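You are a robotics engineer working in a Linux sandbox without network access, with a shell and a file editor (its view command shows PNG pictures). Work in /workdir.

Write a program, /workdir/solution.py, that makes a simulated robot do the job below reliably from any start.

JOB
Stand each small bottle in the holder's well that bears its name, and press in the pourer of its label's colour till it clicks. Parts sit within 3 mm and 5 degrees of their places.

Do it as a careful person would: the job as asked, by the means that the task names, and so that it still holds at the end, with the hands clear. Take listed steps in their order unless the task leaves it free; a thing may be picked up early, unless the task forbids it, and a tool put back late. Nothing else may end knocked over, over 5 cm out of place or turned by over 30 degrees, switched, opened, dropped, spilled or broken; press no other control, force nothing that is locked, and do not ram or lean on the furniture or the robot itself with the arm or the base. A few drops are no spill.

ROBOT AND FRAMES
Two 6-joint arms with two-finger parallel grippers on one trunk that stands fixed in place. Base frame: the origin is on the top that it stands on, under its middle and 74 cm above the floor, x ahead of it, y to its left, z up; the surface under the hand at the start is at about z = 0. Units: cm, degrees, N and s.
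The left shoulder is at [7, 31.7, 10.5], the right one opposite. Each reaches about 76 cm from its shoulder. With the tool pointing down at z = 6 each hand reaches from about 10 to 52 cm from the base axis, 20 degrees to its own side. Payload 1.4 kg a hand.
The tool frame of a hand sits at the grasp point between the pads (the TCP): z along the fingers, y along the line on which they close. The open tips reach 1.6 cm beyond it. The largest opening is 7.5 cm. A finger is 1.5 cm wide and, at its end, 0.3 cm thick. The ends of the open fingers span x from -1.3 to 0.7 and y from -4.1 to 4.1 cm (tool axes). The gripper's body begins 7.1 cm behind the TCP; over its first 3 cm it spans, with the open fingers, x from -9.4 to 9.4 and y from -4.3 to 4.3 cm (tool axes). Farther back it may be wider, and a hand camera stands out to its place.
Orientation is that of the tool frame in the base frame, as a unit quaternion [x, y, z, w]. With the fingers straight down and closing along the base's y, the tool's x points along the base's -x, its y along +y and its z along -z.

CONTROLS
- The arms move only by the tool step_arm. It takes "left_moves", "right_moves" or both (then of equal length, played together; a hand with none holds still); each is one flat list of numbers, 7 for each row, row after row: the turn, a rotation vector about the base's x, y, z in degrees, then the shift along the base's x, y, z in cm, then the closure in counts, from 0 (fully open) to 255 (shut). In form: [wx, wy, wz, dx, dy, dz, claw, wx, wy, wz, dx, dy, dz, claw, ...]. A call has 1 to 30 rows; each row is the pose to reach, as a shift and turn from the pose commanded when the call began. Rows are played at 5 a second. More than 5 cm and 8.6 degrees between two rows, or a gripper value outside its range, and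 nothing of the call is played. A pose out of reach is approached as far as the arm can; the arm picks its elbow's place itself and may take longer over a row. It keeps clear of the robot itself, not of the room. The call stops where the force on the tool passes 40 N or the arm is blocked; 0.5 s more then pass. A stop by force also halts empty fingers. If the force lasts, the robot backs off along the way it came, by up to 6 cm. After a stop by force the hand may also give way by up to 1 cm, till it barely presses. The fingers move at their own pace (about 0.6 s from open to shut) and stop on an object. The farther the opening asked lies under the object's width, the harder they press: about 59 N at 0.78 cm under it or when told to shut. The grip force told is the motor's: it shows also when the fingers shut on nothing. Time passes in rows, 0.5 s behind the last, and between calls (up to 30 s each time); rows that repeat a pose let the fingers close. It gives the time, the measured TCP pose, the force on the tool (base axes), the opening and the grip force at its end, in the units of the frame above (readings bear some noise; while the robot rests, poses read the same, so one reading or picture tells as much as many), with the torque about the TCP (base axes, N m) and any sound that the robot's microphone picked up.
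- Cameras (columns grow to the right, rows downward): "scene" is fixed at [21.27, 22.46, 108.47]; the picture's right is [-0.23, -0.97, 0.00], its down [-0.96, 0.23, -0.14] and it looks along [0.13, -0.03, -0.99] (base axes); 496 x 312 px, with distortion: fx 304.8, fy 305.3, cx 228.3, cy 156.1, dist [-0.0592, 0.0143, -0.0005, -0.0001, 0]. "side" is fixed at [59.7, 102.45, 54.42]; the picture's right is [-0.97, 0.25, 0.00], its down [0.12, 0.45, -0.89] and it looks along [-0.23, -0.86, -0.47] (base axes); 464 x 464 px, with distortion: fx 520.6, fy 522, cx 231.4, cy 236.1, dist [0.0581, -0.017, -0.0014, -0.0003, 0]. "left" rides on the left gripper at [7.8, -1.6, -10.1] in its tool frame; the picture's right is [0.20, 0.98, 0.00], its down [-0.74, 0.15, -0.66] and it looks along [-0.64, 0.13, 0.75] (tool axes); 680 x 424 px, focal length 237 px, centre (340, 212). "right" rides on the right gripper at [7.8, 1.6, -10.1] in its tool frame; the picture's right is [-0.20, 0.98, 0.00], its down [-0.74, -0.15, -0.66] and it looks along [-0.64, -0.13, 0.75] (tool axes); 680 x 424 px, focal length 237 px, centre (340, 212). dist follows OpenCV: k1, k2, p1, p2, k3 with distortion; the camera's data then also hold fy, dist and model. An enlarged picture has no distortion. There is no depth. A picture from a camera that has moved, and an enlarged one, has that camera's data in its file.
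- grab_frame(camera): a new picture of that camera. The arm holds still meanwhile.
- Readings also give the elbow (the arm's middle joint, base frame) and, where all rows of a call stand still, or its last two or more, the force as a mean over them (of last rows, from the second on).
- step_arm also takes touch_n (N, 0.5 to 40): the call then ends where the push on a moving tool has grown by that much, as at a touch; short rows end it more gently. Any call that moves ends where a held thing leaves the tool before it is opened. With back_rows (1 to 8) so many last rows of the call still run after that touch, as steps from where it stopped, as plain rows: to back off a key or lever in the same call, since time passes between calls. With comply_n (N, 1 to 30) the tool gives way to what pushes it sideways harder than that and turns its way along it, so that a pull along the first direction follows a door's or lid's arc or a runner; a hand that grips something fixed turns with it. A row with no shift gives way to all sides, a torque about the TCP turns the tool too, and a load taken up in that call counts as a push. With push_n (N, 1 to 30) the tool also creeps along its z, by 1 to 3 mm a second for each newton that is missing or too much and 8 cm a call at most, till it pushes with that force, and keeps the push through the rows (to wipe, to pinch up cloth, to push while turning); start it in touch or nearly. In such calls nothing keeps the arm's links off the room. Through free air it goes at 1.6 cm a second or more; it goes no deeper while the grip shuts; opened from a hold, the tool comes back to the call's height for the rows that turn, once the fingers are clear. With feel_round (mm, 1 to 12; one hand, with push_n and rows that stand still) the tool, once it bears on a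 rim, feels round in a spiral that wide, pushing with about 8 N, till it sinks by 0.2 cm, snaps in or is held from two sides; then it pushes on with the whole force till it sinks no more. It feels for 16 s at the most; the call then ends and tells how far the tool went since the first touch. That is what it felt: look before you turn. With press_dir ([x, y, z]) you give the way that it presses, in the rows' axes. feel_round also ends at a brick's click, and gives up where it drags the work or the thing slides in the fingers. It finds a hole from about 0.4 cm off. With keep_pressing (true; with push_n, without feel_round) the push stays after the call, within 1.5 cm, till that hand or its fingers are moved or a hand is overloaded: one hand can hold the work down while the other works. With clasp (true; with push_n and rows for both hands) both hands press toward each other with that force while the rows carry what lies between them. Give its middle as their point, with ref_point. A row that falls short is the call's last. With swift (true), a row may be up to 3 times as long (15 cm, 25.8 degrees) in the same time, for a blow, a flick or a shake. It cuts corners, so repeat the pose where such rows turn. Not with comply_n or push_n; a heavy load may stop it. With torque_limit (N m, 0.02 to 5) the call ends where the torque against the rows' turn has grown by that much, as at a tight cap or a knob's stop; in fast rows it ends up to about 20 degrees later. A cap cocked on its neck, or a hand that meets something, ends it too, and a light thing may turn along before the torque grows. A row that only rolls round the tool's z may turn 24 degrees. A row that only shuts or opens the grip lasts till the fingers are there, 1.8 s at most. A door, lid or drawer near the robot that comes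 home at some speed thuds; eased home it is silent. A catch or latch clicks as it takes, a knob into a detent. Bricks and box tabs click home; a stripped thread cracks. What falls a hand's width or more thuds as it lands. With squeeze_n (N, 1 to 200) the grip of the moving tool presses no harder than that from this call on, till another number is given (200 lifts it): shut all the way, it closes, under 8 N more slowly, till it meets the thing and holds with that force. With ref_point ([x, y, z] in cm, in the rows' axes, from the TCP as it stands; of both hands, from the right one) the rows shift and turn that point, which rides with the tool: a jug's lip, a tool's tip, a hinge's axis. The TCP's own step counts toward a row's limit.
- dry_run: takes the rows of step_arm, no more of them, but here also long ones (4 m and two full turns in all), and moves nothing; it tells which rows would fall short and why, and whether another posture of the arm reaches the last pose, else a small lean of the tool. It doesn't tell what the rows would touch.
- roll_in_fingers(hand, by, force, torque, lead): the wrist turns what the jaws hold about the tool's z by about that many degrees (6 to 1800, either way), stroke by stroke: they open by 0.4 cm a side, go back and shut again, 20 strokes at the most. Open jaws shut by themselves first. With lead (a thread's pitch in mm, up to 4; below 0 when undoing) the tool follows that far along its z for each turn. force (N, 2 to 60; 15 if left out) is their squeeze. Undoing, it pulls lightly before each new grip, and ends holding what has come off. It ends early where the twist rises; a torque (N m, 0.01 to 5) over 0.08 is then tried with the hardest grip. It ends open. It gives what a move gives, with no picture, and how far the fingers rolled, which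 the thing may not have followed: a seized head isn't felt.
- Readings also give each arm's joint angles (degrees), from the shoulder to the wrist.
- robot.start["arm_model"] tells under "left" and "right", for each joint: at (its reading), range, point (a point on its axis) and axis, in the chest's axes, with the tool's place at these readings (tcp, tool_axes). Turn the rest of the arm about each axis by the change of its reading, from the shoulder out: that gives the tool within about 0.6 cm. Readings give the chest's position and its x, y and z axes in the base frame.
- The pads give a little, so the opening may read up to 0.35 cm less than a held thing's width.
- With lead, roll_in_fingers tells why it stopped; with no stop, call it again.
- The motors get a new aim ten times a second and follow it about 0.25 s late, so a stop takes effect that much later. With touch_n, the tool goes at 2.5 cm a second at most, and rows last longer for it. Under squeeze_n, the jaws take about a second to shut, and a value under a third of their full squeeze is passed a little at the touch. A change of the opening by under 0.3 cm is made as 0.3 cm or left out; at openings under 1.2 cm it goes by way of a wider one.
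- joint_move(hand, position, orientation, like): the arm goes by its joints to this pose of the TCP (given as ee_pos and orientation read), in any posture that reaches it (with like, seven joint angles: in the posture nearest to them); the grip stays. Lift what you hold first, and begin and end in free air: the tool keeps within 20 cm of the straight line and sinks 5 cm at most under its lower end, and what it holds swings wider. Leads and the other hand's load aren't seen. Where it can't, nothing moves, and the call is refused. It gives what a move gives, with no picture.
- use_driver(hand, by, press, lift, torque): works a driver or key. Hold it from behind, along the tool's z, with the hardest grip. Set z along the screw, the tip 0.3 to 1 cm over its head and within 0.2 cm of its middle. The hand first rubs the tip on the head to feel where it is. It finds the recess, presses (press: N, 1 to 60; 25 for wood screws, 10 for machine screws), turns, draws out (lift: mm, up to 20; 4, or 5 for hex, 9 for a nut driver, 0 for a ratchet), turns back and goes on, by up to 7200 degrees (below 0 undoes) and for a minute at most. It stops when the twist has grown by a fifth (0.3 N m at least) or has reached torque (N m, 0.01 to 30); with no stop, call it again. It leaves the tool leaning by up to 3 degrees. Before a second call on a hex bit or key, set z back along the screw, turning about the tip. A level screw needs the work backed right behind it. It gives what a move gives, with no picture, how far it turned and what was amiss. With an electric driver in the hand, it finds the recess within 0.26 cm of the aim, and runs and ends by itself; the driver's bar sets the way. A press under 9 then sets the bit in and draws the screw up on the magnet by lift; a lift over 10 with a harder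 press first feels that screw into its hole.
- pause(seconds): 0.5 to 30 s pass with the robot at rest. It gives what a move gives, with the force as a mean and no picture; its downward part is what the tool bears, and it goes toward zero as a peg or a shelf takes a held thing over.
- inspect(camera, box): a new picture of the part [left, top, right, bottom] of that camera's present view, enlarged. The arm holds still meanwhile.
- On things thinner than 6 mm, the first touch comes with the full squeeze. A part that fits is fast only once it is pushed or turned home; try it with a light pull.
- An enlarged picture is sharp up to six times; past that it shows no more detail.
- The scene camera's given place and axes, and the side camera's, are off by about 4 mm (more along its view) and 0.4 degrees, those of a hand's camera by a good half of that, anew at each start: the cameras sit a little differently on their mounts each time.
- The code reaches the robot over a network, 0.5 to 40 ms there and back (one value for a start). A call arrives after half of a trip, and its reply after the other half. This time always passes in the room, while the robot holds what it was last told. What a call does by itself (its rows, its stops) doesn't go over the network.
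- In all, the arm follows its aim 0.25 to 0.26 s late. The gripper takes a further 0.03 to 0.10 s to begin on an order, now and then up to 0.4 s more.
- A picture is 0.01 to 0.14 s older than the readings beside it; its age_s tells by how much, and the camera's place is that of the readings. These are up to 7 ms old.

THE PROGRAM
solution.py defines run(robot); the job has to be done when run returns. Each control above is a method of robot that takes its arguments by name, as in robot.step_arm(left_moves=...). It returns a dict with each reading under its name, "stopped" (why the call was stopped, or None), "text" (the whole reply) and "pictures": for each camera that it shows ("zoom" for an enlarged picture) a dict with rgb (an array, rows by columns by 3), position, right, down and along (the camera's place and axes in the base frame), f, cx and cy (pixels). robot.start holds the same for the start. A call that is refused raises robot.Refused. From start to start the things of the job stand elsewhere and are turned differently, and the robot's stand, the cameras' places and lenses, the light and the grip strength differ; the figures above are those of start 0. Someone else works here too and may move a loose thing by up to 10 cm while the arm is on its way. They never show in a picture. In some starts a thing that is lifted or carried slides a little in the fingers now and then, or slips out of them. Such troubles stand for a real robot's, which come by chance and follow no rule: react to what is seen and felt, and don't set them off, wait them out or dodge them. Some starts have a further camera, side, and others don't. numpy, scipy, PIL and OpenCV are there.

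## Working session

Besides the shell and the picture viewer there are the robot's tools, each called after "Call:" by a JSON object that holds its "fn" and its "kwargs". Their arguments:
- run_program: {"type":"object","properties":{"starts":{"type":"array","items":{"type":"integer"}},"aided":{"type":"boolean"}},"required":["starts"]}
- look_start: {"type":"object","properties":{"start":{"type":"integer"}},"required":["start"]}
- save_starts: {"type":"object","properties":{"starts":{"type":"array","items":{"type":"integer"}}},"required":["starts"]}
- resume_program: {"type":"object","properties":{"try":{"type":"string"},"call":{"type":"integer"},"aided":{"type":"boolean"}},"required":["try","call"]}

Start 0 reads:
t: 0.0
left_ee_pos: [15.96, 54.23, 12.42]
left_orientation: [-0.006, 1.0, 0.008, -0.002]
left_contact_force: [0.8, 0.7, -1.0]
left_wrist_torque: [0.02, 0.03, -0.01]
left_opening: 7.52
left_finger_force: 0.0
left_joint angles: [-59.1, 1.6, 0.0, 103.2, 74.5, 90.6, -58.3]
left_elbow: [7.41, 32.29, 36.9]
right_ee_pos: [38.95, -21.94, 13.12]
right_orientation: [-0.007, 1.0, -0.001, 0.006]
right_contact_force: [-0.9, 0.0, 0.1]
right_wrist_torque: [-0.01, 0.0, -0.03]
right_opening: 7.52
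right_finger_force: 0.1
right_joint angles: [12.4, 24.3, 0.0, 73.4, 81.6, 90.2, 11.5]
right_elbow: [18.59, -27.21, 34.6]
chest position: [-0.0, -0.0, 10.51]
chest axes: [[1.0, 0.0, 0.0], [0.0, 1.0, 0.0], [0.0, 0.0, 1.0]]
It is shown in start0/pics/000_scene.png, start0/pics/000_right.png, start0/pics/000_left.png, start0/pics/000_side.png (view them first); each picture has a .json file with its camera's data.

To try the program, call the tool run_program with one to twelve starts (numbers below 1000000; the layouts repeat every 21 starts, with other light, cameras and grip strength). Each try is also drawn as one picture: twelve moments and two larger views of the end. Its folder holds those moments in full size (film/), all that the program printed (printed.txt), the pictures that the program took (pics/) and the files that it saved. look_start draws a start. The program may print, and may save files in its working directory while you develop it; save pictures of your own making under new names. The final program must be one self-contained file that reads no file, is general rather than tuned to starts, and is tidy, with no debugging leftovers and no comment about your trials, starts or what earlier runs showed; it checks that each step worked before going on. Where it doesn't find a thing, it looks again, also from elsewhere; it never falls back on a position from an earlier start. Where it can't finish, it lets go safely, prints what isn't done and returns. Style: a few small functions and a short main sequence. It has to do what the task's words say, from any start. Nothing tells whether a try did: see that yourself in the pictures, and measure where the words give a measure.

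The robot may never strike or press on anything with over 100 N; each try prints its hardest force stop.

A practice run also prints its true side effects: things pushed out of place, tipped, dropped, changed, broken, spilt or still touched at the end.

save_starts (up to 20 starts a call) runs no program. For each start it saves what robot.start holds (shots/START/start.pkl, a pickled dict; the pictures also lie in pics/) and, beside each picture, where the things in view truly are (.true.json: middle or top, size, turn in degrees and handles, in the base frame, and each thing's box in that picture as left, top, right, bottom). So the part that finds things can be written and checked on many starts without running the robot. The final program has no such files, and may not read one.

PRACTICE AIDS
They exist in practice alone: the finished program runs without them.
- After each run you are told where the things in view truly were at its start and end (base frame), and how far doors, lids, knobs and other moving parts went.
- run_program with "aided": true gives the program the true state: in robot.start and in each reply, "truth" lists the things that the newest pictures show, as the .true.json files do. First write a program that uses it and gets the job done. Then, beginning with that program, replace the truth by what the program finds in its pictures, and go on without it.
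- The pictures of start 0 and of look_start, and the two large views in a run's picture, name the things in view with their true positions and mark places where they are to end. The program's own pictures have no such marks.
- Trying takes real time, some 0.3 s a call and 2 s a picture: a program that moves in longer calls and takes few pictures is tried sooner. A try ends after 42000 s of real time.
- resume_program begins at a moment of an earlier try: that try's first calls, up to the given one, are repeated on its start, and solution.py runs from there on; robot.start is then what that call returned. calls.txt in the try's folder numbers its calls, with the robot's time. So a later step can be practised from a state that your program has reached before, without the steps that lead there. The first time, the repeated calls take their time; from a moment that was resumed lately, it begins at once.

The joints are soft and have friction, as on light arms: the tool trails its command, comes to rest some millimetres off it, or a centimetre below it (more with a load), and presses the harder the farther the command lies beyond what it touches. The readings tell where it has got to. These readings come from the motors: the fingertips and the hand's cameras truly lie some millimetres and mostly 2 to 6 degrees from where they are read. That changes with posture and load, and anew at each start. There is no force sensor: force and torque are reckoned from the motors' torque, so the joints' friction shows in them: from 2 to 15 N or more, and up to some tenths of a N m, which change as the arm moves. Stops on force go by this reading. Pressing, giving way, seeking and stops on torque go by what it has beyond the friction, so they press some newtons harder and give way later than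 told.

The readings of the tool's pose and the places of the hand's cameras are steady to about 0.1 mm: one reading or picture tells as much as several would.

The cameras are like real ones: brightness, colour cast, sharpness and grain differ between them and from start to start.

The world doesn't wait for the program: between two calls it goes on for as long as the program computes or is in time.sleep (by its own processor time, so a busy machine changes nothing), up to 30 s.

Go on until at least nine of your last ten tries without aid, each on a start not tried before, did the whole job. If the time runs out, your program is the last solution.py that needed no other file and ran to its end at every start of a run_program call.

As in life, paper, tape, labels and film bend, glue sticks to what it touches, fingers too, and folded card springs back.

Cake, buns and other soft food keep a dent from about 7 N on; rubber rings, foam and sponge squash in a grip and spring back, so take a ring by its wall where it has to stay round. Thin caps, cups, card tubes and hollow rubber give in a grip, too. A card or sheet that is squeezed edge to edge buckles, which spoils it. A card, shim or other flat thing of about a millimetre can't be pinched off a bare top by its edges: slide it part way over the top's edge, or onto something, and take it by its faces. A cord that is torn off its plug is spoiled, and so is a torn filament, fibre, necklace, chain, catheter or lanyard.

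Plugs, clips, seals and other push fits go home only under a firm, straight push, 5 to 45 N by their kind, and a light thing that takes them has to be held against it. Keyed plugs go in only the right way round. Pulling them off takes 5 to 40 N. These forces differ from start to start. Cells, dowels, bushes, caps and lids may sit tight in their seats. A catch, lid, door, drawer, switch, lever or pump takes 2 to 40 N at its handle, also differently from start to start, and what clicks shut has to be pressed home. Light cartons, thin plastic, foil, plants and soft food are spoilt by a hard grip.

```bash
cd /workdir; ls -laR . | head -50; nproc; free -g; python3 -c "import cv2, numpy, scipy; print(cv2.__version__, numpy.__version__, scipy.__version__)"; for f in start0/pics/*.json; do echo $f; cat $f; echo; done
```

```text
.:
total 16
drwxr-xr-x  4 agent agent 4096 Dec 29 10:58 .
drwxr-xr-x 22 root  root  4096 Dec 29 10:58 ..
drwxr-xr-x  2 agent agent 4096 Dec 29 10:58 pics
drwxr-xr-x  3 agent agent 4096 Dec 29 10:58 start0

./pics:
total 8
drwxr-xr-x 2 agent agent 4096 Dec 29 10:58 .
drwxr-xr-x 4 agent agent 4096 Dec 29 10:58 ..

./start0:
total 12
drwxr-xr-x 3 agent agent 4096 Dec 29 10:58 .
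drwxr-xr-x 4 agent agent 4096 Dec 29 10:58 ..
drwxr-xr-x 2 agent agent 4096 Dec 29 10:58 pics

./start0/pics:
total 1448
drwxr-xr-x 2 agent agent   4096 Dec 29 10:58 .
drwxr-xr-x 3 agent agent   4096 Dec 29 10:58 ..
-rw-r--r-- 1 agent agent    193 Jan  1  1970 000_left.json
-rw-r--r-- 1 agent agent 475802 Jan  1  1970 000_left.png
-rw-r--r-- 1 agent agent    197 Jan  1  1970 000_right.json
-rw-r--r-- 1 agent agent 370585 Jan  1  1970 000_right.png
-rw-r--r-- 1 agent agent    277 Jan  1  1970 000_scene.json
-rw-r--r-- 1 agent agent 257277 Jan  1  1970 000_scene.png
-rw-r--r-- 1 agent agent    272 Jan  1  1970 000_side.json
-rw-r--r-- 1 agent agent 346016 Jan  1  1970 000_side.png
2
               total        used        free      shared  buff/cache   available
Mem:               3           0           3           0           0           3
Swap:              0           0           0
4.12.0 2.3.5 1.16.1
start0/pics/000_left.json
{"position": [8.22, 52.37, 22.6], "right": [-0.2162, 0.9762, 0.0161], "down": [0.7382, 0.1526, 0.6571], "along": [0.6389, 0.1539, -0.7537], "f": 237.0, "cx": 340.0, "cy": 212.0, "age_s": 0.048}
start0/pics/000_right.json
{"position": [30.95, -20.46, 23.06], "right": [0.1874, 0.9823, 0.0012], "down": [0.7323, -0.1405, 0.6663], "along": [0.6547, -0.1239, -0.7457], "f": 237.0, "cx": 340.0, "cy": 212.0, "age_s": 0.035}
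start0/pics/000_scene.json
{"position": [21.27, 22.46, 108.47], "right": [-0.2328, -0.9725, 0.0], "down": [-0.9631, 0.2306, -0.1385], "along": [0.1347, -0.0322, -0.9904], "f": 304.8, "cx": 228.3, "cy": 156.1, "fy": 305.3, "dist": [-0.0592, 0.0143, -0.0005, -0.0001, 0], "model": "radial", "age_s": 0.128}
start0/pics/000_side.json
{"position": [59.7, 102.45, 54.42], "right": [-0.967, 0.2548, 0.0], "down": [0.1185, 0.4497, -0.8853], "along": [-0.2256, -0.8561, -0.465], "f": 520.6, "cx": 231.4, "cy": 236.1, "fy": 522.0, "dist": [0.0581, -0.017, -0.0014, -0.0003, 0], "model": "radial", "age_s": 0.111}
```

View /workdir/start0/pics/000_scene.png

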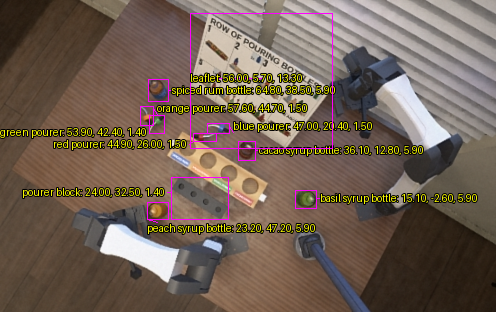

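View /workdir/start0/pics/000_right.png

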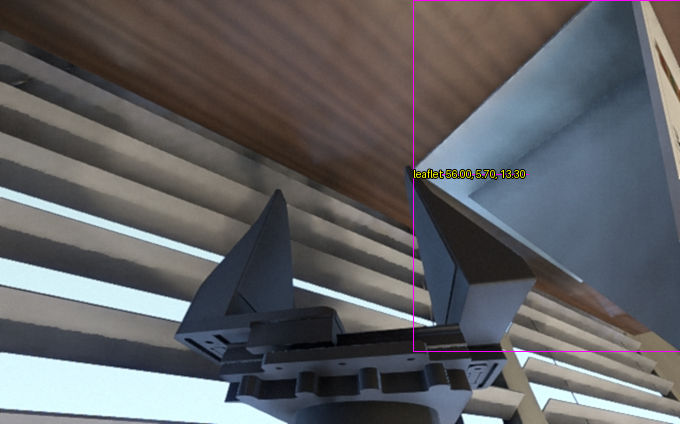

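View /workdir/start0/pics/000_left.png

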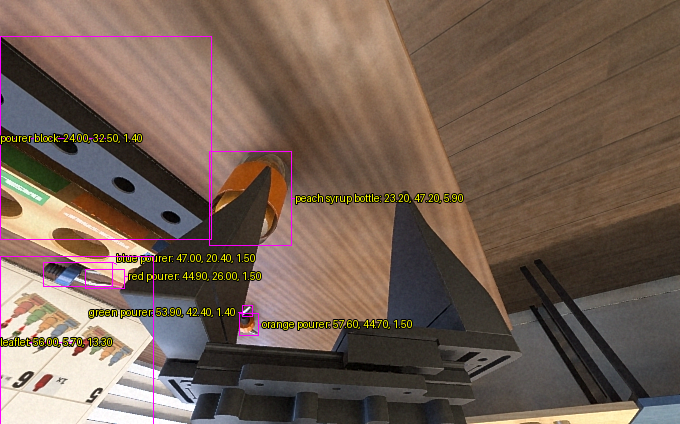

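View /workdir/start0/pics/000_side.png

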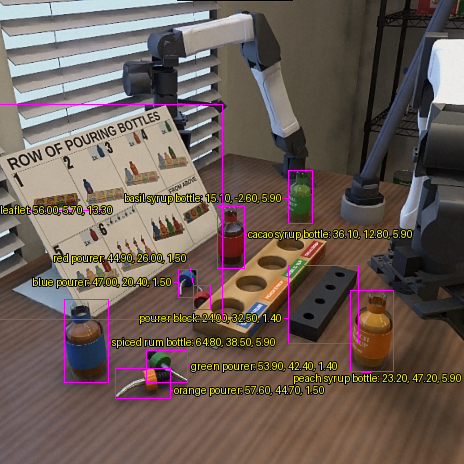

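Call:
{"fn": "save_starts", "kwargs": {"starts": [0,1,2,3,4,5,6,7,8,9,10,11,12,13,14,15,16,17,18,19]}}

```text
shots/0: start.pkl, pics/000_scene.true.json, pics/000_right.true.json, pics/000_left.true.json, pics/000_side.true.json
shots/1: start.pkl, pics/000_scene.true.json, pics/000_right.true.json, pics/000_left.true.json, pics/000_side.true.json
shots/2: start.pkl, pics/000_scene.true.json, pics/000_right.true.json, pics/000_left.true.json, pics/000_side.true.json
shots/3: start.pkl, pics/000_scene.true.json, pics/000_right.true.json, pics/000_left.true.json, pics/000_side.true.json
start 4: the simulator could not run this start; take another
shots/5: start.pkl, pics/000_scene.true.json, pics/000_right.true.json, pics/000_left.true.json, pics/000_side.true.json
shots/6: start.pkl, pics/000_scene.true.json, pics/000_right.true.json, pics/000_left.true.json, pics/000_side.true.json
start 7: the simulator could not run this start; take another
shots/8: start.pkl, pics/000_scene.true.json, pics/000_right.true.json, pics/000_left.true.json, pics/000_side.true.json
shots/9: start.pkl, pics/000_scene.true.json, pics/000_right.true.json, pics/000_left.true.json, pics/000_side.true.json
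shots/10: start.pkl, pics/000_scene.true.json, pics/000_right.true.json, pics/000_left.true.json, pics/000_side.true.json
shots/11: start.pkl, pics/000_scene.true.json, pics/000_right.true.json, pics/000_left.true.json, pics/000_side.true.json
shots/12: start.pkl, pics/000_scene.true.json, pics/000_right.true.json, pics/000_left.true.json, pics/000_side.true.json
shots/13: start.pkl, pics/000_scene.true.json, pics/000_right.true.json, pics/000_left.true.json, pics/000_side.true.json
shots/14: start.pkl, pics/000_scene.true.json, pics/000_right.true.json, pics/000_left.true.json, pics/000_side.true.json
shots/15: start.pkl, pics/000_scene.true.json, pics/000_right.true.json, pics/000_left.true.json, pics/000_side.true.json
shots/16: start.pkl, pics/000_scene.true.json, pics/000_right.true.json, pics/000_left.true.json, pics/000_side.true.json
shots/17: start.pkl, pics/000_scene.true.json, pics/000_right.true.json, pics/000_left.true.json, pics/000_side.true.json
shots/18: start.pkl, pics/000_scene.true.json, pics/000_right.true.json, pics/000_left.true.json, pics/000_side.true.json
shots/19: start.pkl, pics/000_scene.true.json, pics/000_right.true.json, pics/000_left.true.json, pics/000_side.true.json
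```

```bash
cd /workdir; ls shots/0 shots/0/pics; cat shots/0/pics/000_scene.true.json; echo; python3 -c "
import pickle
d=pickle.load(open('shots/0/start.pkl','rb'))
for k,v in d.items():
    if k=='pictures':
        for c,p in v.items(): print(c,{a:(b if a!='rgb' else b.shape) for a,b in p.items()})
    else: print(k,v)
"
```

```text
shots/0:
pics
start.pkl

shots/0/pics:
000_left.json
000_left.png
000_left.true.json
000_right.json
000_right.png
000_right.true.json
000_scene.json
000_scene.png
000_scene.true.json
000_side.json
000_side.png
000_side.true.json
{"time_s": 0.0, "things": [{"name": "spiced rum bottle", "centre": [64.8, 38.5, 5.9], "size": [5.4, 5.4, 11.8], "yaw": -44.0, "tilt": 0, "foot_top_z": [0.0, 11.8], "box": [148, 79, 168, 101]}, {"name": "peach syrup bottle", "centre": [23.2, 47.2, 5.9], "size": [5.4, 5.4, 11.8], "yaw": 101.0, "tilt": 0, "foot_top_z": [0.0, 11.8], "box": [147, 202, 168, 219]}, {"name": "basil syrup bottle", "centre": [15.1, -2.6, 5.9], "size": [5.4, 5.4, 11.8], "yaw": 103.0, "tilt": 0, "foot_top_z": [0.0, 11.8], "box": [295, 190, 316, 208]}, {"name": "cacao syrup bottle", "centre": [36.1, 12.8, 5.9], "size": [5.4, 5.4, 11.8], "yaw": -69.0, "tilt": 0, "foot_top_z": [0.0, 11.8], "box": [238, 141, 255, 160]}, {"name": "blue pourer", "centre": [47.0, 20.4, 1.5], "size": [3.1, 3.0, 8.0], "yaw": 143.0, "tilt": 90, "foot_top_z": [-0.3, 3.2], "box": [207, 123, 229, 133]}, {"name": "orange pourer", "centre": [57.6, 44.7, 1.5], "size": [3.1, 3.0, 8.0], "yaw": 96.0, "tilt": 90, "foot_top_z": [-0.3, 3.2], "box": [140, 106, 153, 125]}, {"name": "green pourer", "centre": [53.9, 42.4, 1.4], "size": [3.1, 3.0, 8.0], "yaw": -153.0, "tilt": 90, "foot_top_z": [-0.7, 3.6], "box": [149, 115, 164, 133]}, {"name": "red pourer", "centre": [44.9, 26.0, 1.5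], "size": [3.1, 3.0, 8.0], "yaw": -15.0, "tilt": 90, "foot_top_z": [-0.3, 3.2], "box": [193, 133, 216, 141]}, {"name": "pourer block", "centre": [24.0, 32.5, 1.4], "size": [20.0, 5.0, 2.8], "yaw": -135.0, "tilt": 0, "foot_top_z": [0.0, 2.8], "box": [171, 177, 228, 219]}, {"name": "leaflet", "centre": [56.0, 5.7, 13.3], "size": [42.0, 19.3, 26.5], "yaw": -138.0, "tilt": 0, "foot_top_z": [0.0, 26.5], "box": [190, 13, 332, 148]}]}
stopped None
text t: 0.0
left_ee_pos: [15.96, 54.23, 12.42]
left_orientation: [-0.006, 1.0, 0.008, -0.002]
left_contact_force: [0.8, 0.7, -1.0]
left_wrist_torque: [0.02, 0.03, -0.01]
left_opening: 7.52
left_finger_force: 0.0
left_joint angles: [-59.1, 1.6, 0.0, 103.2, 74.5, 90.6, -58.3]
left_elbow: [7.41, 32.29, 36.9]
right_ee_pos: [38.95, -21.94, 13.12]
right_orientation: [-0.007, 1.0, -0.001, 0.006]
right_contact_force: [-0.9, 0.0, 0.1]
right_wrist_torque: [-0.01, 0.0, -0.03]
right_opening: 7.52
right_finger_force: 0.1
right_joint angles: [12.4, 24.3, 0.0, 73.4, 81.6, 90.2, 11.5]
right_elbow: [18.59, -27.21, 34.6]
chest position: [-0.0, -0.0, 10.51]
chest axes: [[1.0, 0.0, 0.0], [0.0, 1.0, 0.0], [0.0, 0.0, 1.0]]
t 0.0
left_ee_pos [15.96, 54.23, 12.42]
left_orientation [-0.006, 1.0, 0.008, -0.002]
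left_contact_force [0.8, 0.7, -1.0]
left_wrist_torque [0.02, 0.03, -0.01]
left_opening 7.52
left_finger_force 0.0
left_joint angles [-59.1, 1.6, 0.0, 103.2, 74.5, 90.6, -58.3]
left_elbow [7.41, 32.29, 36.9]
right_ee_pos [38.95, -21.94, 13.12]
right_orientation [-0.007, 1.0, -0.001, 0.006]
right_contact_force [-0.9, 0.0, 0.1]
right_wrist_torque [-0.01, 0.0, -0.03]
right_opening 7.52
right_finger_force 0.1
right_joint angles [12.4, 24.3, 0.0, 73.4, 81.6, 90.2, 11.5]
right_elbow [18.59, -27.21, 34.6]
chest position [-0.0, -0.0, 10.51]
chest axes [[1.0, 0.0, 0.0], [0.0, 1.0, 0.0], [0.0, 0.0, 1.0]]
scene {'position': array([ 21.27,  22.46, 108.47]), 'right': array([-0.2328, -0.9725,  0.    ]), 'down': array([-0.9631,  0.2306, -0.1385]), 'along': array([ 0.1347, -0.0322, -0.9904]), 'f': 304.8, 'cx': 228.3, 'cy': 156.1, 'fy': 305.3, 'dist': array([-0.0592,  0.0143, -0.0005, -0.0001,  0.    ]), 'model': 'radial', 'age_s': 0.128, 'rgb': (312, 496, 3)}
right {'position': array([ 30.95, -20.46,  23.06]), 'right': array([0.1874, 0.9823, 0.0012]), 'down': array([ 0.7323, -0.1405,  0.6663]), 'along': array([ 0.6547, -0.1239, -0.7457]), 'f': 237.0, 'cx': 340.0, 'cy': 212.0, 'age_s': 0.035, 'rgb': (424, 680, 3)}
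left {'position': array([ 8.22, 52.37, 22.6 ]), 'right': array([-0.2162,  0.9762,  0.0161]), 'down': array([0.7382, 0.1526, 0.6571]), 'along': array([ 0.6389,  0.1539, -0.7537]), 'f': 237.0, 'cx': 340.0, 'cy': 212.0, 'age_s': 0.048, 'rgb': (424, 680, 3)}
side {'position': array([ 59.7 , 102.45,  54.42]), 'right': array([-0.967 ,  0.2548,  0.    ]), 'down': array([ 0.1185,  0.4497, -0.8853]), 'along': array([-0.2256, -0.8561, -0.465 ]), 'f': 520.6, 'cx': 231.4, 'cy': 236.1, 'fy': 522.0, 'dist': array([ 0.0581, -0.017 , -0.0014, -0.0003,  0.    ]), 'model': 'radial', 'age_s': 0.111, 'rgb': (464, 464, 3)}
arm_model {'left': {'at': [-59.06, 1.57, 0.0, 103.22, 74.54, 90.65, -58.35], 'range': [[-148.0, 173.0], [-88.0, 118.0], [0.0, 0.0], [2.0, 175.0], [-88.0, 88.0], [2.0, 178.0], [-118.0, 118.0]], 'point': [[6.0, 30.0, -4.09], [7.03, 31.71, 0.0], [7.03, 31.71, 0.0], [7.4, 32.33, 26.39], [20.37, 53.97, 25.94], [22.44, 57.43, 18.59], [20.4, 54.1, 15.01]], 'axis': [[0.0, 0.0, -1.0], [-0.8577, 0.5142, 0.0], [0.0, 0.0, 0.0], [-0.8577, 0.5142, 0.0], [-0.8577, 0.5142, 0.0], [0.5142, 0.8576, 0.0116], [0.0037, -0.0158, 0.9999]], 'slides': [False, False, False, False, False, False, False], 'tcp': [15.95, 54.25, 1.93], 'tool_axes': [[-0.9999, -0.0125, 0.0035], [-0.0124, 0.9998, 0.0159], [-0.0037, 0.0158, -0.9999]]}, 'right': {'at': [12.35, 24.32, 0.0, 73.42, 81.61, 90.23, 11.51], 'range': [[-148.0, 173.0], [-88.0, 118.0], [0.0, 0.0], [2.0, 175.0], [-88.0, 88.0], [2.0, 178.0], [-118.0, 118.0]], 'point': [[6.0, -30.0, -4.09], [7.95, -29.57, 0.0], [7.95, -29.57, 0.0], [18.57, -27.24, 24.06], [43.08, -21.88, 26.71], [47.02, -21.02, 19.35], [43.2, -21.87, 15.78]], 'axis': [[0.0, 0.0, 1.0], [-0.214, 0.9768, 0.0], [0.0, 0.0, 0.0], [-0.214, 0.9768, 0.0], [-0.214, 0.9768, 0.0], [-0.9768, -0.2139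, -0.0113], [0.0119, -0.0015, -0.9999]], 'slides': [False, False, False, False, False, False, False], 'tcp': [38.96, -21.95, 2.63], 'tool_axes': [[-0.9998, -0.0147, -0.0119], [-0.0147, 0.9999, -0.0017], [0.0119, -0.0015, -0.9999]]}}
```

Call:
{"fn": "save_starts", "kwargs": {"starts": [20,21,22,23,24,25,26,27,28,29,30,31,32,33,34,35,36,37,38,39]}}

```text
start 20: the simulator could not run this start; take another
shots/21: start.pkl, pics/000_scene.true.json, pics/000_right.true.json, pics/000_left.true.json, pics/000_side.true.json
shots/22: start.pkl, pics/000_scene.true.json, pics/000_right.true.json, pics/000_left.true.json, pics/000_side.true.json
shots/23: start.pkl, pics/000_scene.true.json, pics/000_right.true.json, pics/000_left.true.json, pics/000_side.true.json
shots/24: start.pkl, pics/000_scene.true.json, pics/000_right.true.json, pics/000_left.true.json, pics/000_side.true.json
start 25: the simulator could not run this start; take another
shots/26: start.pkl, pics/000_scene.true.json, pics/000_right.true.json, pics/000_left.true.json, pics/000_side.true.json
shots/27: start.pkl, pics/000_scene.true.json, pics/000_right.true.json, pics/000_left.true.json, pics/000_side.true.json
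shots/28: start.pkl, pics/000_scene.true.json, pics/000_right.true.json, pics/000_left.true.json, pics/000_side.true.json
shots/29: start.pkl, pics/000_scene.true.json, pics/000_right.true.json, pics/000_left.true.json, pics/000_side.true.json
shots/30: start.pkl, pics/000_scene.true.json, pics/000_right.true.json, pics/000_left.true.json, pics/000_side.true.json
shots/31: start.pkl, pics/000_scene.true.json, pics/000_right.true.json, pics/000_left.true.json, pics/000_side.true.json
shots/32: start.pkl, pics/000_scene.true.json, pics/000_right.true.json, pics/000_left.true.json, pics/000_side.true.json
shots/33: start.pkl, pics/000_scene.true.json, pics/000_right.true.json, pics/000_left.true.json, pics/000_side.true.json
shots/34: start.pkl, pics/000_scene.true.json, pics/000_right.true.json, pics/000_left.true.json, pics/000_side.true.json
shots/35: start.pkl, pics/000_scene.true.json, pics/000_right.true.json, pics/000_left.true.json, pics/000_side.true.json
shots/36: start.pkl, pics/000_scene.true.json, pics/000_right.true.json, pics/000_left.true.json, pics/000_side.true.json
shots/37: start.pkl, pics/000_scene.true.json, pics/000_right.true.json, pics/000_left.true.json, pics/000_side.true.json
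shots/38: start.pkl, pics/000_scene.true.json, pics/000_right.true.json, pics/000_left.true.json, pics/000_side.true.json
shots/39: start.pkl, pics/000_scene.true.json, pics/000_right.true.json, pics/000_left.true.json, pics/000_side.true.json
```

```bash
cd /workdir; mkdir -p tools v; cat > tools/mont.py <<'E'
import sys,cv2,numpy as np
def mont(files,out,cols,scale=1.0,labels=None):
    ims=[cv2.imread(f) if isinstance(f,str) else f for f in files]
    ims=[cv2.resize(i,None,fx=scale,fy=scale,interpolation=cv2.INTER_CUBIC if scale>1 else cv2.INTER_AREA) for i in ims]
    H=max(i.shape[0] for i in ims);W=max(i.shape[1] for i in ims)
    rows=(len(ims)+cols-1)//cols
    M=np.zeros((rows*H,cols*W,3),np.uint8)
    for k,i in enumerate(ims):
        r,c=divmod(k,cols);M[r*H:r*H+i.shape[0],c*W:c*W+i.shape[1]]=i
        t=labels[k] if labels else (files[k] if isinstance(files[k],str) else str(k))
        cv2.putText(M,t[-34:],(c*W+3,r*H+14),0,0.45,(0,255,255),1)
    cv2.imwrite(out,M)
if __name__=='__main__':
    mont(sys.argv[4:],sys.argv[1],int(sys.argv[2]),float(sys.argv[3]))
E
python3 tools/mont.py v/a.png 3 1.3 $(for i in 0 1 2 3 5 6 8 9 10; do echo shots/$i/pics/000_scene.png; done)
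python3 tools/mont.py v/b.png 3 1.3 $(for i in 11 12 13 14 15 16 17 18 19; do echo shots/$i/pics/000_scene.png; done)
python3 - <<'E'
import json,glob,pickle
for i in range(40):
    try: d=json.load(open(f'shots/{i}/pics/000_scene.true.json'))
    except: continue
    s=pickle.load(open(f'shots/{i}/start.pkl','rb'))
    print('---',i,s['left_ee_pos'],s['right_ee_pos'],s['chest position'],list(s['pictures']),s['pictures']['scene']['position'],s['pictures']['scene']['f'],s['pictures']['scene']['rgb'].shape)
    if i<22:
      for t in d['things']: print('   ',t['name'],t['centre'],t['size'],t['yaw'],t['tilt'])
E
```

```text
--- 0 [15.96, 54.23, 12.42] [38.95, -21.94, 13.12] [-0.0, -0.0, 10.51] ['scene', 'right', 'left', 'side'] [ 21.27  22.46 108.47] 304.8 (312, 496, 3)
    spiced rum bottle [64.8, 38.5, 5.9] [5.4, 5.4, 11.8] -44.0 0
    peach syrup bottle [23.2, 47.2, 5.9] [5.4, 5.4, 11.8] 101.0 0
    basil syrup bottle [15.1, -2.6, 5.9] [5.4, 5.4, 11.8] 103.0 0
    cacao syrup bottle [36.1, 12.8, 5.9] [5.4, 5.4, 11.8] -69.0 0
    blue pourer [47.0, 20.4, 1.5] [3.1, 3.0, 8.0] 143.0 90
    orange pourer [57.6, 44.7, 1.5] [3.1, 3.0, 8.0] 96.0 90
    green pourer [53.9, 42.4, 1.4] [3.1, 3.0, 8.0] -153.0 90
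    red pourer [44.9, 26.0, 1.5] [3.1, 3.0, 8.0] -15.0 90
    pourer block [24.0, 32.5, 1.4] [20.0, 5.0, 2.8] -135.0 0
    leaflet [56.0, 5.7, 13.3] [42.0, 19.3, 26.5] -138.0 0
--- 1 [39.73, 29.4, 11.47] [18.78, -52.65, 12.2] [0.01, 0.01, 10.52] ['scene', 'right', 'left', 'side'] [ 23.44 -51.61 105.98] 296.5 (312, 496, 3)
    spiced rum bottle [26.5, 12.8, 5.9] [5.4, 5.4, 11.8] 95.0 0
    peach syrup bottle [12.1, 6.2, 5.9] [5.4, 5.4, 11.8] -68.0 0
    basil syrup bottle [51.5, -9.6, 5.9] [5.4, 5.4, 11.8] 152.0 0
    cacao syrup bottle [43.7, -48.4, 5.9] [5.4, 5.4, 11.8] 134.0 0
    blue pourer [42.3, -20.3, 5.0] [3.1, 3.0, 8.0] 15.0 0
    orange pourer [33.9, 0.8, 1.5] [3.1, 3.0, 8.0] 157.0 90
    green pourer [54.5, -47.6, 1.5] [3.1, 3.0, 8.0] -156.0 90
    red pourer [34.0, -45.0, 1.5] [3.1, 3.0, 8.0] 95.0 90
    pourer block [31.1, -25.5, 1.4] [20.0, 5.0, 2.8] -45.0 0
    leaflet [64.2, 0.0, 13.3] [42.0, 19.3, 26.5] -43.0 0
--- 2 [39.74, 29.39, 10.91] [39.86, -29.45, 12.15] [0.01, 0.01, 10.51] ['scene', 'right', 'left', 'side'] [ 50.67  30.6  114.7 ] 338.7 (312, 496, 3)
    spiced rum bottle [66.3, 28.5, 5.9] [5.4, 5.4, 11.8] 54.0 0
    peach syrup bottle [63.2, 41.3, 5.9] [5.4, 5.4, 11.8] -58.0 0
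    basil syrup bottle [42.4, 5.1, 5.9] [5.4, 5.4, 11.8] 121.0 0
    cacao syrup bottle [26.9, 36.2, 5.9] [5.4, 5.4, 11.8] 122.0 0
    blue pourer [20.2, 21.8, 1.5] [3.1, 3.0, 8.0] 86.0 90
    orange pourer [38.4, 41.3, 1.5] [3.1, 3.0, 8.0] -124.0 90
    green pourer [23.7, 12.4, 1.5] [3.1, 3.0, 8.0] 103.0 90
    red pourer [29.7, -4.7, 1.5] [3.1, 3.0, 8.0] -144.0 90
    pourer block [31.1, 25.5, 1.4] [20.0, 5.0, 2.8] -135.0 0
    leaflet [63.2, 0.0, 13.3] [42.0, 19.3, 26.5] -138.0 0
--- 3 [30.67, 29.45, 13.64] [39.8, -29.48, 12.17] [0.0, 0.01, 10.5] ['scene', 'right', 'left', 'side'] [-4.63  7.36 98.05] 372.5 (312, 496, 3)
    spiced rum bottle [8.9, 11.7, 5.9] [5.4, 5.4, 11.8] -47.0 0
    peach syrup bottle [28.6, 13.6, 5.9] [5.4, 5.4, 11.8] 59.0 0
    basil syrup bottle [33.1, -31.5, 5.9] [5.4, 5.4, 11.8] 52.0 0
    cacao syrup bottle [41.0, -0.1, 5.9] [5.4, 5.4, 11.8] -60.0 0
    blue pourer [44.8, -12.8, 1.5] [3.1, 3.0, 8.0] 3.0 90
    orange pourer [14.6, -6.2, 1.5] [3.1, 3.0, 8.0] 110.0 90
    green pourer [47.3, -27.5, 1.5] [3.1, 3.0, 8.0] -37.0 90
    red pourer [16.0, -25.0, 1.5] [3.1, 3.0, 8.0] 122.0 90
    pourer block [21.7, -15.4, 1.4] [20.0, 5.0, 2.8] -46.0 0
    leaflet [56.7, 9.9, 13.3] [42.0, 19.3, 26.5] -53.0 0
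--- 5 [39.58, 29.44, 11.4] [39.85, -29.52, 12.18] [-0.02, -0.01, 10.49] ['scene', 'right', 'left', 'side'] [ 14.25 -44.48 109.41] 365.6 (312, 496, 3)
    spiced rum bottle [18.5, 5.9, 5.9] [5.4, 5.4, 11.8] 84.0 0
    peach syrup bottle [28.9, 9.9, 5.9] [5.4, 5.4, 11.8] -102.0 0
    basil syrup bottle [60.7, -45.5, 5.9] [5.4, 5.4, 11.8] 44.0 0
    cacao syrup bottle [52.5, -38.8, 5.9] [5.4, 5.4, 11.8] -154.0 0
    blue pourer [44.7, -9.8, 1.5] [3.1, 3.0, 8.0] 174.0 90
    orange pourer [54.1, -14.6, 1.5] [3.1, 3.0, 8.0] -162.0 90
    green pourer [32.7, -33.8, 1.5] [3.1, 3.0, 8.0] -149.0 90
    red pourer [37.7, 0.4, 1.5] [3.1, 3.0, 8.0] -140.0 90
    pourer block [31.1, -25.5, 1.4] [20.0, 5.0, 2.8] -45.0 0
    leaflet [64.4, -2.0, 13.3] [42.0, 19.3, 26.5] -45.0 0
--- 6 [30.59, 29.45, 12.57] [39.78, -29.45, 12.53] [0.02, 0.0, 10.51] ['scene', 'right', 'left', 'side'] [ 23.99 -41.78 117.01] 298.1 (312, 496, 3)
    spiced rum bottle [38.4, -3.9, 5.9] [5.4, 5.4, 11.8] -27.0 0
    peach syrup bottle [21.1, -31.4, 5.9] [5.4, 5.4, 11.8] 154.0 0
    basil syrup bottle [61.9, -34.4, 5.9] [5.4, 5.4, 11.8] -52.0 0
    cacao syrup bottle [56.6, -46.0, 5.9] [5.4, 5.4, 11.8] -107.0 0
    blue pourer [28.7, -44.0, 1.5] [3.1, 3.0, 8.0] 28.0 90
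    orange pourer [43.3, -11.8, 1.5] [3.1, 3.0, 8.0] 25.0 90
    green pourer [14.7, -16.5, 1.5] [3.1, 3.0, 8.0] 14.0 90
    red pourer [29.5, -7.6, 3.1] [3.1, 3.0, 8.0] -38.0 70
    pourer block [31.1, -25.5, 1.4] [20.0, 5.0, 2.8] -45.0 0
    leaflet [55.4, 9.1, 13.3] [42.0, 19.3, 26.5] -51.0 0
--- 8 [38.76, 22.05, 11.96] [39.78, -29.43, 12.19] [0.01, 0.01, 10.49] ['scene', 'right', 'left', 'side'] [ -2.77  -6.54 107.19] 405.3 (312, 496, 3)
    spiced rum bottle [28.6, 9.2, 5.9] [5.4, 5.4, 11.8] -154.0 0
    peach syrup bottle [14.0, -7.0, 5.9] [5.4, 5.4, 11.8] 62.0 0
    basil syrup bottle [50.7, -20.7, 5.9] [5.4, 5.4, 11.8] -147.0 0
    cacao syrup bottle [59.1, -33.0, 5.9] [5.4, 5.4, 11.8] -139.0 0
    blue pourer [13.2, -21.7, 1.5] [3.1, 3.0, 8.0] -129.0 90
    orange pourer [42.6, -17.0, 1.5] [3.1, 3.0, 8.0] -161.0 90
    green pourer [16.2, -40.1, 1.5] [3.1, 3.0, 8.0] -139.0 90
    red pourer [31.6, -6.7, 1.5] [3.1, 3.0, 8.0] 10.0 90
    pourer block [27.6, -29.0, 1.4] [20.0, 5.0, 2.8] -45.0 0
    leaflet [61.8, -4.0, 13.3] [42.0, 19.3, 26.5] -56.0 0
--- 9 [38.79, 22.03, 12.09] [39.77, -29.5, 12.21] [0.0, -0.0, 10.48] ['scene', 'right', 'left', 'side'] [ 10.86 -45.56 145.47] 378.9 (312, 496, 3)
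    spiced rum bottle [10.3, -11.0, 5.9] [5.4, 5.4, 11.8] -21.0 0
    peach syrup bottle [10.7, 4.5, 5.9] [5.4, 5.4, 11.8] 133.0 0
    basil syrup bottle [29.3, -51.9, 5.9] [5.4, 5.4, 11.8] -134.0 0
    cacao syrup bottle [49.4, -20.6, 5.9] [5.4, 5.4, 11.8] 121.0 0
    blue pourer [48.8, -39.3, 1.5] [3.1, 3.0, 8.0] -24.0 90
    orange pourer [25.1, 2.7, 1.5] [3.1, 3.0, 8.0] -127.0 90
    green pourer [36.8, -7.4, 1.5] [3.1, 3.0, 8.0] 35.0 90
    red pourer [17.9, -36.9, 1.5] [3.1, 3.0, 8.0] 163.0 90
    pourer block [24.0, -25.5, 1.4] [20.0, 5.0, 2.8] -45.0 0
    leaflet [58.2, -8.3, 13.3] [42.0, 19.3, 26.5] -45.0 0
--- 10 [30.61, 29.48, 11.6] [39.78, -29.49, 12.19] [-0.02, -0.02, 10.48] ['scene', 'right', 'left', 'side'] [  4.72 -31.9  100.8 ] 382.6 (312, 496, 3)
    spiced rum bottle [20.4, 13.8, 5.9] [5.4, 5.4, 11.8] -57.0 0
    peach syrup bottle [15.6, -20.8, 5.9] [5.4, 5.4, 11.8] -127.0 0
    basil syrup bottle [63.1, -20.7, 5.9] [5.4, 5.4, 11.8] -149.0 0
    cacao syrup bottle [54.0, -17.4, 5.9] [5.4, 5.4, 11.8] -35.0 0
    blue pourer [39.2, -16.1, 5.0] [3.1, 3.0, 8.0] 89.0 0
    orange pourer [32.7, 0.5, 1.5] [3.1, 3.0, 8.0] -163.0 90
    green pourer [25.8, -13.3, 1.5] [3.1, 3.0, 8.0] 38.0 90
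    red pourer [43.7, -37.9, 1.5] [3.1, 3.0, 8.0] 125.0 90
    pourer block [27.6, -21.9, 1.4] [20.0, 5.0, 2.8] -45.0 0
    leaflet [58.5, 7.6, 13.3] [42.0, 19.3, 26.5] -47.0 0
--- 11 [39.68, 29.42, 11.49] [39.81, -29.51, 12.21] [-0.01, -0.01, 10.49] ['scene', 'right', 'left', 'side'] [-12.69 -46.2  139.54] 423.3 (312, 496, 3)
    spiced rum bottle [18.4, 13.6, 5.9] [5.4, 5.4, 11.8] -168.0 0
    peach syrup bottle [35.6, 1.8, 5.9] [5.4, 5.4, 11.8] 30.0 0
    basil syrup bottle [57.2, -17.8, 5.9] [5.4, 5.4, 11.8] -129.0 0
    cacao syrup bottle [59.5, -48.4, 5.9] [5.4, 5.4, 11.8] -54.0 0
    blue pourer [46.5, -8.1, 1.5] [3.1, 3.0, 8.0] 92.0 90
    orange pourer [36.5, -41.1, 1.5] [3.1, 3.0, 8.0] -155.0 90
    green pourer [25.2, -32.0, 1.5] [3.1, 3.0, 8.0] 160.0 90
    red pourer [19.2, -8.6, 1.5] [3.1, 3.0, 8.0] 5.0 90
    pourer block [31.1, -25.5, 1.4] [20.0, 5.0, 2.8] -45.0 0
    leaflet [63.2, 1.3, 13.3] [42.0, 19.3, 26.5] -39.0 0
--- 12 [30.63, 29.48, 12.49] [39.88, -29.5, 12.21] [-0.0, -0.01, 10.49] ['scene', 'right', 'left', 'side'] [ 19.92 -57.54 129.95] 423.3 (312, 496, 3)
    spiced rum bottle [11.8, 3.4, 5.9] [5.4, 5.4, 11.8] 132.0 0
    peach syrup bottle [27.0, 14.9, 5.9] [5.4, 5.4, 11.8] 109.0 0
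    basil syrup bottle [33.6, 5.8, 5.9] [5.4, 5.4, 11.8] 129.0 0
    cacao syrup bottle [33.0, -31.6, 5.9] [5.4, 5.4, 11.8] -174.0 0
    blue pourer [35.6, -12.0, 5.0] [3.1, 3.0, 8.0] 163.0 0
    orange pourer [48.2, -16.2, 1.5] [3.1, 3.0, 8.0] 31.0 90
    green pourer [49.7, -30.3, 1.5] [3.1, 3.0, 8.0] 130.0 90
    red pourer [11.1, -7.5, 1.5] [3.1, 3.0, 8.0] 128.0 90
    pourer block [24.0, -18.4, 1.4] [20.0, 5.0, 2.8] -45.0 0
    leaflet [57.5, 6.5, 13.3] [42.0, 19.3, 26.5] -54.0 0
--- 13 [30.67, 29.54, 12.89] [39.76, -29.39, 12.18] [0.01, 0.0, 10.51] ['scene', 'right', 'left', 'side'] [ 13.4  -25.28 146.66] 423.3 (312, 496, 3)
    spiced rum bottle [15.4, 10.7, 5.9] [5.4, 5.4, 11.8] -142.0 0
    peach syrup bottle [33.9, -1.6, 5.9] [5.4, 5.4, 11.8] -90.0 0
    basil syrup bottle [57.7, -32.3, 5.9] [5.4, 5.4, 11.8] 91.0 0
    cacao syrup bottle [16.7, -36.7, 5.9] [5.4, 5.4, 11.8] 74.0 0
    blue pourer [42.5, -13.0, 1.5] [3.1, 3.0, 8.0] -101.0 90
    orange pourer [14.5, -9.6, 1.5] [3.1, 3.0, 8.0] 44.0 90
    green pourer [34.6, -38.8, 1.5] [3.1, 3.0, 8.0] -170.0 90
    red pourer [25.0, 8.9, 1.5] [3.1, 3.0, 8.0] -47.0 90
    pourer block [20.5, -21.9, 1.4] [20.0, 5.0, 2.8] -45.0 0
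    leaflet [54.3, 3.9, 13.3] [42.0, 19.3, 26.5] -47.0 0
--- 14 [29.87, 24.19, 12.68] [39.81, -29.47, 12.21] [-0.01, 0.0, 10.51] ['scene', 'right', 'left', 'side'] [ 23.44 -53.35 113.36] 348.4 (312, 496, 3)
    spiced rum bottle [17.6, 4.6, 5.9] [5.4, 5.4, 11.8] 28.0 0
    peach syrup bottle [20.6, -8.7, 5.9] [5.4, 5.4, 11.8] 40.0 0
    basil syrup bottle [24.4, -38.6, 5.9] [5.4, 5.4, 11.8] 151.0 0
    cacao syrup bottle [60.3, -46.9, 5.9] [5.4, 5.4, 11.8] -70.0 0
    blue pourer [39.0, -1.7, 1.5] [3.1, 3.0, 8.0] 41.0 90
    orange pourer [36.6, -24.9, 1.5] [3.1, 3.0, 8.0] -146.0 90
    green pourer [60.7, -30.1, 1.5] [3.1, 3.0, 8.0] 141.0 90
    red pourer [48.2, -12.6, 1.5] [3.1, 3.0, 8.0] 62.0 90
    pourer block [31.1, -25.5, 1.4] [20.0, 5.0, 2.8] -45.0 0
    leaflet [53.4, 6.8, 13.3] [42.0, 19.3, 26.5] -51.0 0
--- 15 [39.73, 29.39, 11.43] [39.81, -29.43, 12.23] [0.02, 0.01, 10.51] ['scene', 'right', 'left', 'side'] [ 20.31 -40.53 112.17] 324.4 (312, 496, 3)
    spiced rum bottle [31.5, 5.8, 5.9] [5.4, 5.4, 11.8] 54.0 0
    peach syrup bottle [17.0, -13.3, 5.9] [5.4, 5.4, 11.8] 1.0 0
    basil syrup bottle [42.4, -36.7, 5.9] [5.4, 5.4, 11.8] 92.0 0
    cacao syrup bottle [52.5, -46.7, 5.9] [5.4, 5.4, 11.8] -160.0 0
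    blue pourer [51.0, -14.9, 1.5] [3.1, 3.0, 8.0] -99.0 90
    orange pourer [14.5, 1.7, 1.5] [3.1, 3.0, 8.0] -179.0 90
    green pourer [15.5, -21.9, 1.5] [3.1, 3.0, 8.0] 44.0 90
    red pourer [38.1, -1.1, 1.5] [3.1, 3.0, 8.0] -162.0 90
    pourer block [31.1, -25.5, 1.4] [20.0, 5.0, 2.8] -45.0 0
    leaflet [57.2, 3.2, 13.3] [42.0, 19.3, 26.5] -43.0 0
--- 16 [29.24, 37.44, 11.59] [39.77, -29.47, 12.2] [-0.0, -0.01, 10.5] ['scene', 'right', 'left', 'side'] [  8.27 -28.09 108.9 ] 393.5 (312, 496, 3)
    spiced rum bottle [32.5, 4.7, 5.9] [5.4, 5.4, 11.8] 33.0 0
    peach syrup bottle [9.7, -10.0, 5.9] [5.4, 5.4, 11.8] -39.0 0
    basil syrup bottle [51.6, -12.0, 5.9] [5.4, 5.4, 11.8] 25.0 0
    cacao syrup bottle [48.2, -35.7, 5.9] [5.4, 5.4, 11.8] -74.0 0
    blue pourer [45.5, -5.6, 1.5] [3.1, 3.0, 8.0] -20.0 90
    orange pourer [18.9, 10.0, 1.5] [3.1, 3.0, 8.0] 113.0 90
    green pourer [32.4, -27.0, 4.8] [3.1, 3.0, 8.0] -147.0 0
    red pourer [38.6, -15.1, 3.0] [3.1, 3.0, 8.0] 47.0 70
    pourer block [30.1, -25.8, 1.4] [20.0, 5.0, 2.8] -27.0 0
    leaflet [53.8, 11.1, 13.3] [42.0, 19.3, 26.5] -42.0 0
--- 17 [38.79, 22.04, 11.48] [18.84, -62.89, 11.7] [0.0, 0.01, 10.49] ['scene', 'right', 'left', 'side'] [ 31.91 -49.6  109.5 ] 361.1 (312, 496, 3)
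    spiced rum bottle [20.0, -1.3, 5.9] [5.4, 5.4, 11.8] 82.0 0
    peach syrup bottle [18.3, -35.2, 5.9] [5.4, 5.4, 11.8] 109.0 0
    basil syrup bottle [49.2, -16.6, 5.9] [5.4, 5.4, 11.8] 60.0 0
    cacao syrup bottle [57.2, -40.7, 5.9] [5.4, 5.4, 11.8] 60.0 0
    blue pourer [38.6, -47.7, 1.5] [3.1, 3.0, 8.0] -151.0 90
    orange pourer [39.6, -22.5, 5.0] [3.1, 3.0, 8.0] -79.0 0
    green pourer [34.7, -6.8, 1.5] [3.1, 3.0, 8.0] 153.0 90
    red pourer [33.1, -17.2, 5.0] [3.1, 3.0, 8.0] 163.0 0
    leaflet [63.2, -2.8, 13.3] [42.0, 19.3, 26.5] -49.0 0
    pourer block [27.6, -29.0, 1.4] [20.0, 5.0, 2.8] -45.0 0
--- 18 [39.79, 29.44, 11.49] [39.83, -29.55, 12.18] [0.01, 0.01, 10.49] ['scene', 'right', 'left', 'side'] [ 50.59  34.89 109.58] 341.8 (312, 496, 3)
    spiced rum bottle [72.9, 29.0, 5.9] [5.4, 5.4, 11.8] -26.0 0
    peach syrup bottle [45.9, 37.1, 5.9] [5.4, 5.4, 11.8] -69.0 0
    basil syrup bottle [24.4, -4.6, 5.9] [5.4, 5.4, 11.8] -151.0 0
    cacao syrup bottle [16.0, 2.0, 5.9] [5.4, 5.4, 11.8] -17.0 0
    blue pourer [48.1, 8.3, 1.5] [3.1, 3.0, 8.0] -170.0 90
    orange pourer [28.5, 37.0, 1.5] [3.1, 3.0, 8.0] 160.0 90
    green pourer [28.1, 15.6, 1.5] [3.1, 3.0, 8.0] 109.0 90
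    red pourer [38.4, 0.7, 1.5] [3.1, 3.0, 8.0] -177.0 90
    pourer block [31.1, 25.5, 1.4] [20.0, 5.0, 2.8] -135.0 0
    leaflet [60.2, -2.4, 13.3] [42.0, 19.3, 26.5] -134.0 0
--- 19 [29.22, 37.48, 12.57] [39.81, -29.45, 12.21] [0.01, -0.01, 10.5] ['scene', 'right', 'left', 'side'] [ 17.73 -48.51 114.97] 327.0 (312, 496, 3)
    spiced rum bottle [28.0, 12.0, 5.9] [5.4, 5.4, 11.8] 135.0 0
    peach syrup bottle [35.3, 3.8, 5.9] [5.4, 5.4, 11.8] 42.0 0
    basil syrup bottle [40.1, -4.6, 5.9] [5.4, 5.4, 11.8] -82.0 0
    cacao syrup bottle [70.0, -15.4, 5.9] [5.4, 5.4, 11.8] 144.0 0
    blue pourer [52.2, -54.4, 1.5] [3.1, 3.0, 8.0] 24.0 90
    orange pourer [39.4, -49.8, 1.5] [3.1, 3.0, 8.0] -112.0 90
    green pourer [21.7, 3.7, 1.5] [3.1, 3.0, 8.0] 112.0 90
    red pourer [16.8, -17.5, 1.5] [3.1, 3.0, 8.0] -68.0 90
    pourer block [31.1, -25.5, 1.4] [20.0, 5.0, 2.8] -45.0 0
    leaflet [53.4, 11.6, 13.3] [42.0, 19.3, 26.5] -37.0 0
--- 21 [15.99, 54.23, 12.6] [38.89, -21.93, 13.14] [-0.02, -0.0, 10.5] ['scene', 'right', 'left', 'side'] [ 39.87  35.64 108.41] 297.9 (312, 496, 3)
    spiced rum bottle [64.8, 38.5, 5.9] [5.4, 5.4, 11.8] -44.0 0
    peach syrup bottle [23.2, 47.2, 5.9] [5.4, 5.4, 11.8] 101.0 0
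    basil syrup bottle [15.1, -2.6, 5.9] [5.4, 5.4, 11.8] 103.0 0
    cacao syrup bottle [36.1, 12.8, 5.9] [5.4, 5.4, 11.8] -69.0 0
    blue pourer [47.0, 20.4, 1.5] [3.1, 3.0, 8.0] 143.0 90
    orange pourer [57.6, 44.7, 1.5] [3.1, 3.0, 8.0] 96.0 90
    green pourer [53.9, 42.4, 1.4] [3.1, 3.0, 8.0] -153.0 90
    red pourer [44.9, 26.0, 1.5] [3.1, 3.0, 8.0] -15.0 90
    pourer block [24.0, 32.5, 1.4] [20.0, 5.0, 2.8] -135.0 0
    leaflet [56.0, 5.7, 13.3] [42.0, 19.3, 26.5] -138.0 0
--- 22 [39.76, 29.4, 11.48] [18.76, -52.63, 12.17] [0.01, 0.01, 10.5] ['scene', 'right', 'left', 'side'] [ 20.69 -49.51 106.31] 313.3 (312, 496, 3)
--- 23 [39.74, 29.39, 10.89] [39.87, -29.44, 12.11] [0.01, 0.0, 10.52] ['scene', 'right', 'left', 'side'] [ 64.93  31.72 147.75] 423.3 (312, 496, 3)
--- 24 [30.65, 29.47, 13.61] [39.8, -29.47, 12.16] [-0.01, 0.01, 10.5] ['scene', 'right', 'left', 'side'] [ 16.6   13.62 101.18] 299.1 (312, 496, 3)
--- 26 [39.59, 29.43, 11.41] [39.82, -29.53, 12.16] [0.01, 0.02, 10.49] ['scene', 'right', 'left', 'side'] [ 31.86 -45.98 111.79] 309.8 (312, 496, 3)
--- 27 [30.58, 29.46, 12.59] [39.77, -29.44, 12.52] [0.0, 0.01, 10.51] ['scene', 'right', 'left', 'side'] [ -8.84 -51.45 145.22] 423.3 (312, 496, 3)
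--- 28 [29.39, 37.9, 12.16] [39.75, -29.49, 12.17] [-0.01, -0.0, 10.49] ['scene', 'right', 'left', 'side'] [ 34.36   9.36 111.66] 337.7 (312, 496, 3)
--- 29 [38.77, 22.03, 11.96] [39.81, -29.45, 12.19] [0.01, -0.0, 10.51] ['scene', 'right', 'left', 'side'] [ 14.56 -36.82 113.02] 261.9 (312, 496, 3)
--- 30 [38.8, 22.04, 12.12] [39.77, -29.49, 12.22] [0.01, -0.02, 10.49] ['scene', 'right', 'left', 'side'] [ -2.95 -28.86 108.91] 347.0 (312, 496, 3)
--- 31 [30.6, 29.5, 11.63] [39.78, -29.47, 12.2] [0.01, -0.01, 10.49] ['scene', 'right', 'left', 'side'] [ 15.31 -30.12 103.94] 399.0 (312, 496, 3)
--- 32 [39.7, 29.43, 11.45] [39.8, -29.51, 12.19] [-0.01, -0.0, 10.52] ['scene', 'right', 'left', 'side'] [ 26.45 -49.46 111.26] 326.2 (312, 496, 3)
--- 33 [30.62, 29.48, 12.46] [39.85, -29.49, 12.18] [-0.01, -0.01, 10.5] ['scene', 'right', 'left', 'side'] [ 15.81 -57.24 129.59] 423.3 (312, 496, 3)
--- 34 [30.67, 29.55, 12.89] [39.8, -29.4, 12.17] [0.0, -0.0, 10.5] ['scene', 'right', 'left', 'side'] [ 37.6  -28.81 111.84] 330.0 (312, 496, 3)
--- 35 [29.87, 24.19, 12.67] [39.79, -29.5, 12.2] [-0.0, 0.01, 10.5] ['scene', 'right', 'left', 'side'] [  8.33 -49.6  111.91] 346.4 (312, 496, 3)
--- 36 [39.75, 29.38, 11.44] [39.78, -29.45, 12.23] [0.0, 0.0, 10.51] ['scene', 'right', 'left', 'side'] [  2.1  -32.86 108.82] 340.3 (312, 496, 3)
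--- 37 [29.21, 37.43, 11.6] [39.81, -29.46, 12.18] [0.01, -0.01, 10.51] ['scene', 'right', 'left', 'side'] [ 21.14 -51.76 141.05] 423.3 (312, 496, 3)
--- 38 [38.78, 22.06, 11.48] [18.81, -62.94, 11.71] [0.01, 0.01, 10.51] ['scene', 'right', 'left', 'side'] [ 26.99 -70.92 139.19] 423.3 (312, 496, 3)
--- 39 [39.84, 29.44, 11.51] [39.8, -29.54, 12.2] [-0.0, 0.0, 10.51] ['scene', 'right', 'left', 'side'] [ 24.06  35.65 108.4 ] 379.0 (312, 496, 3)
```

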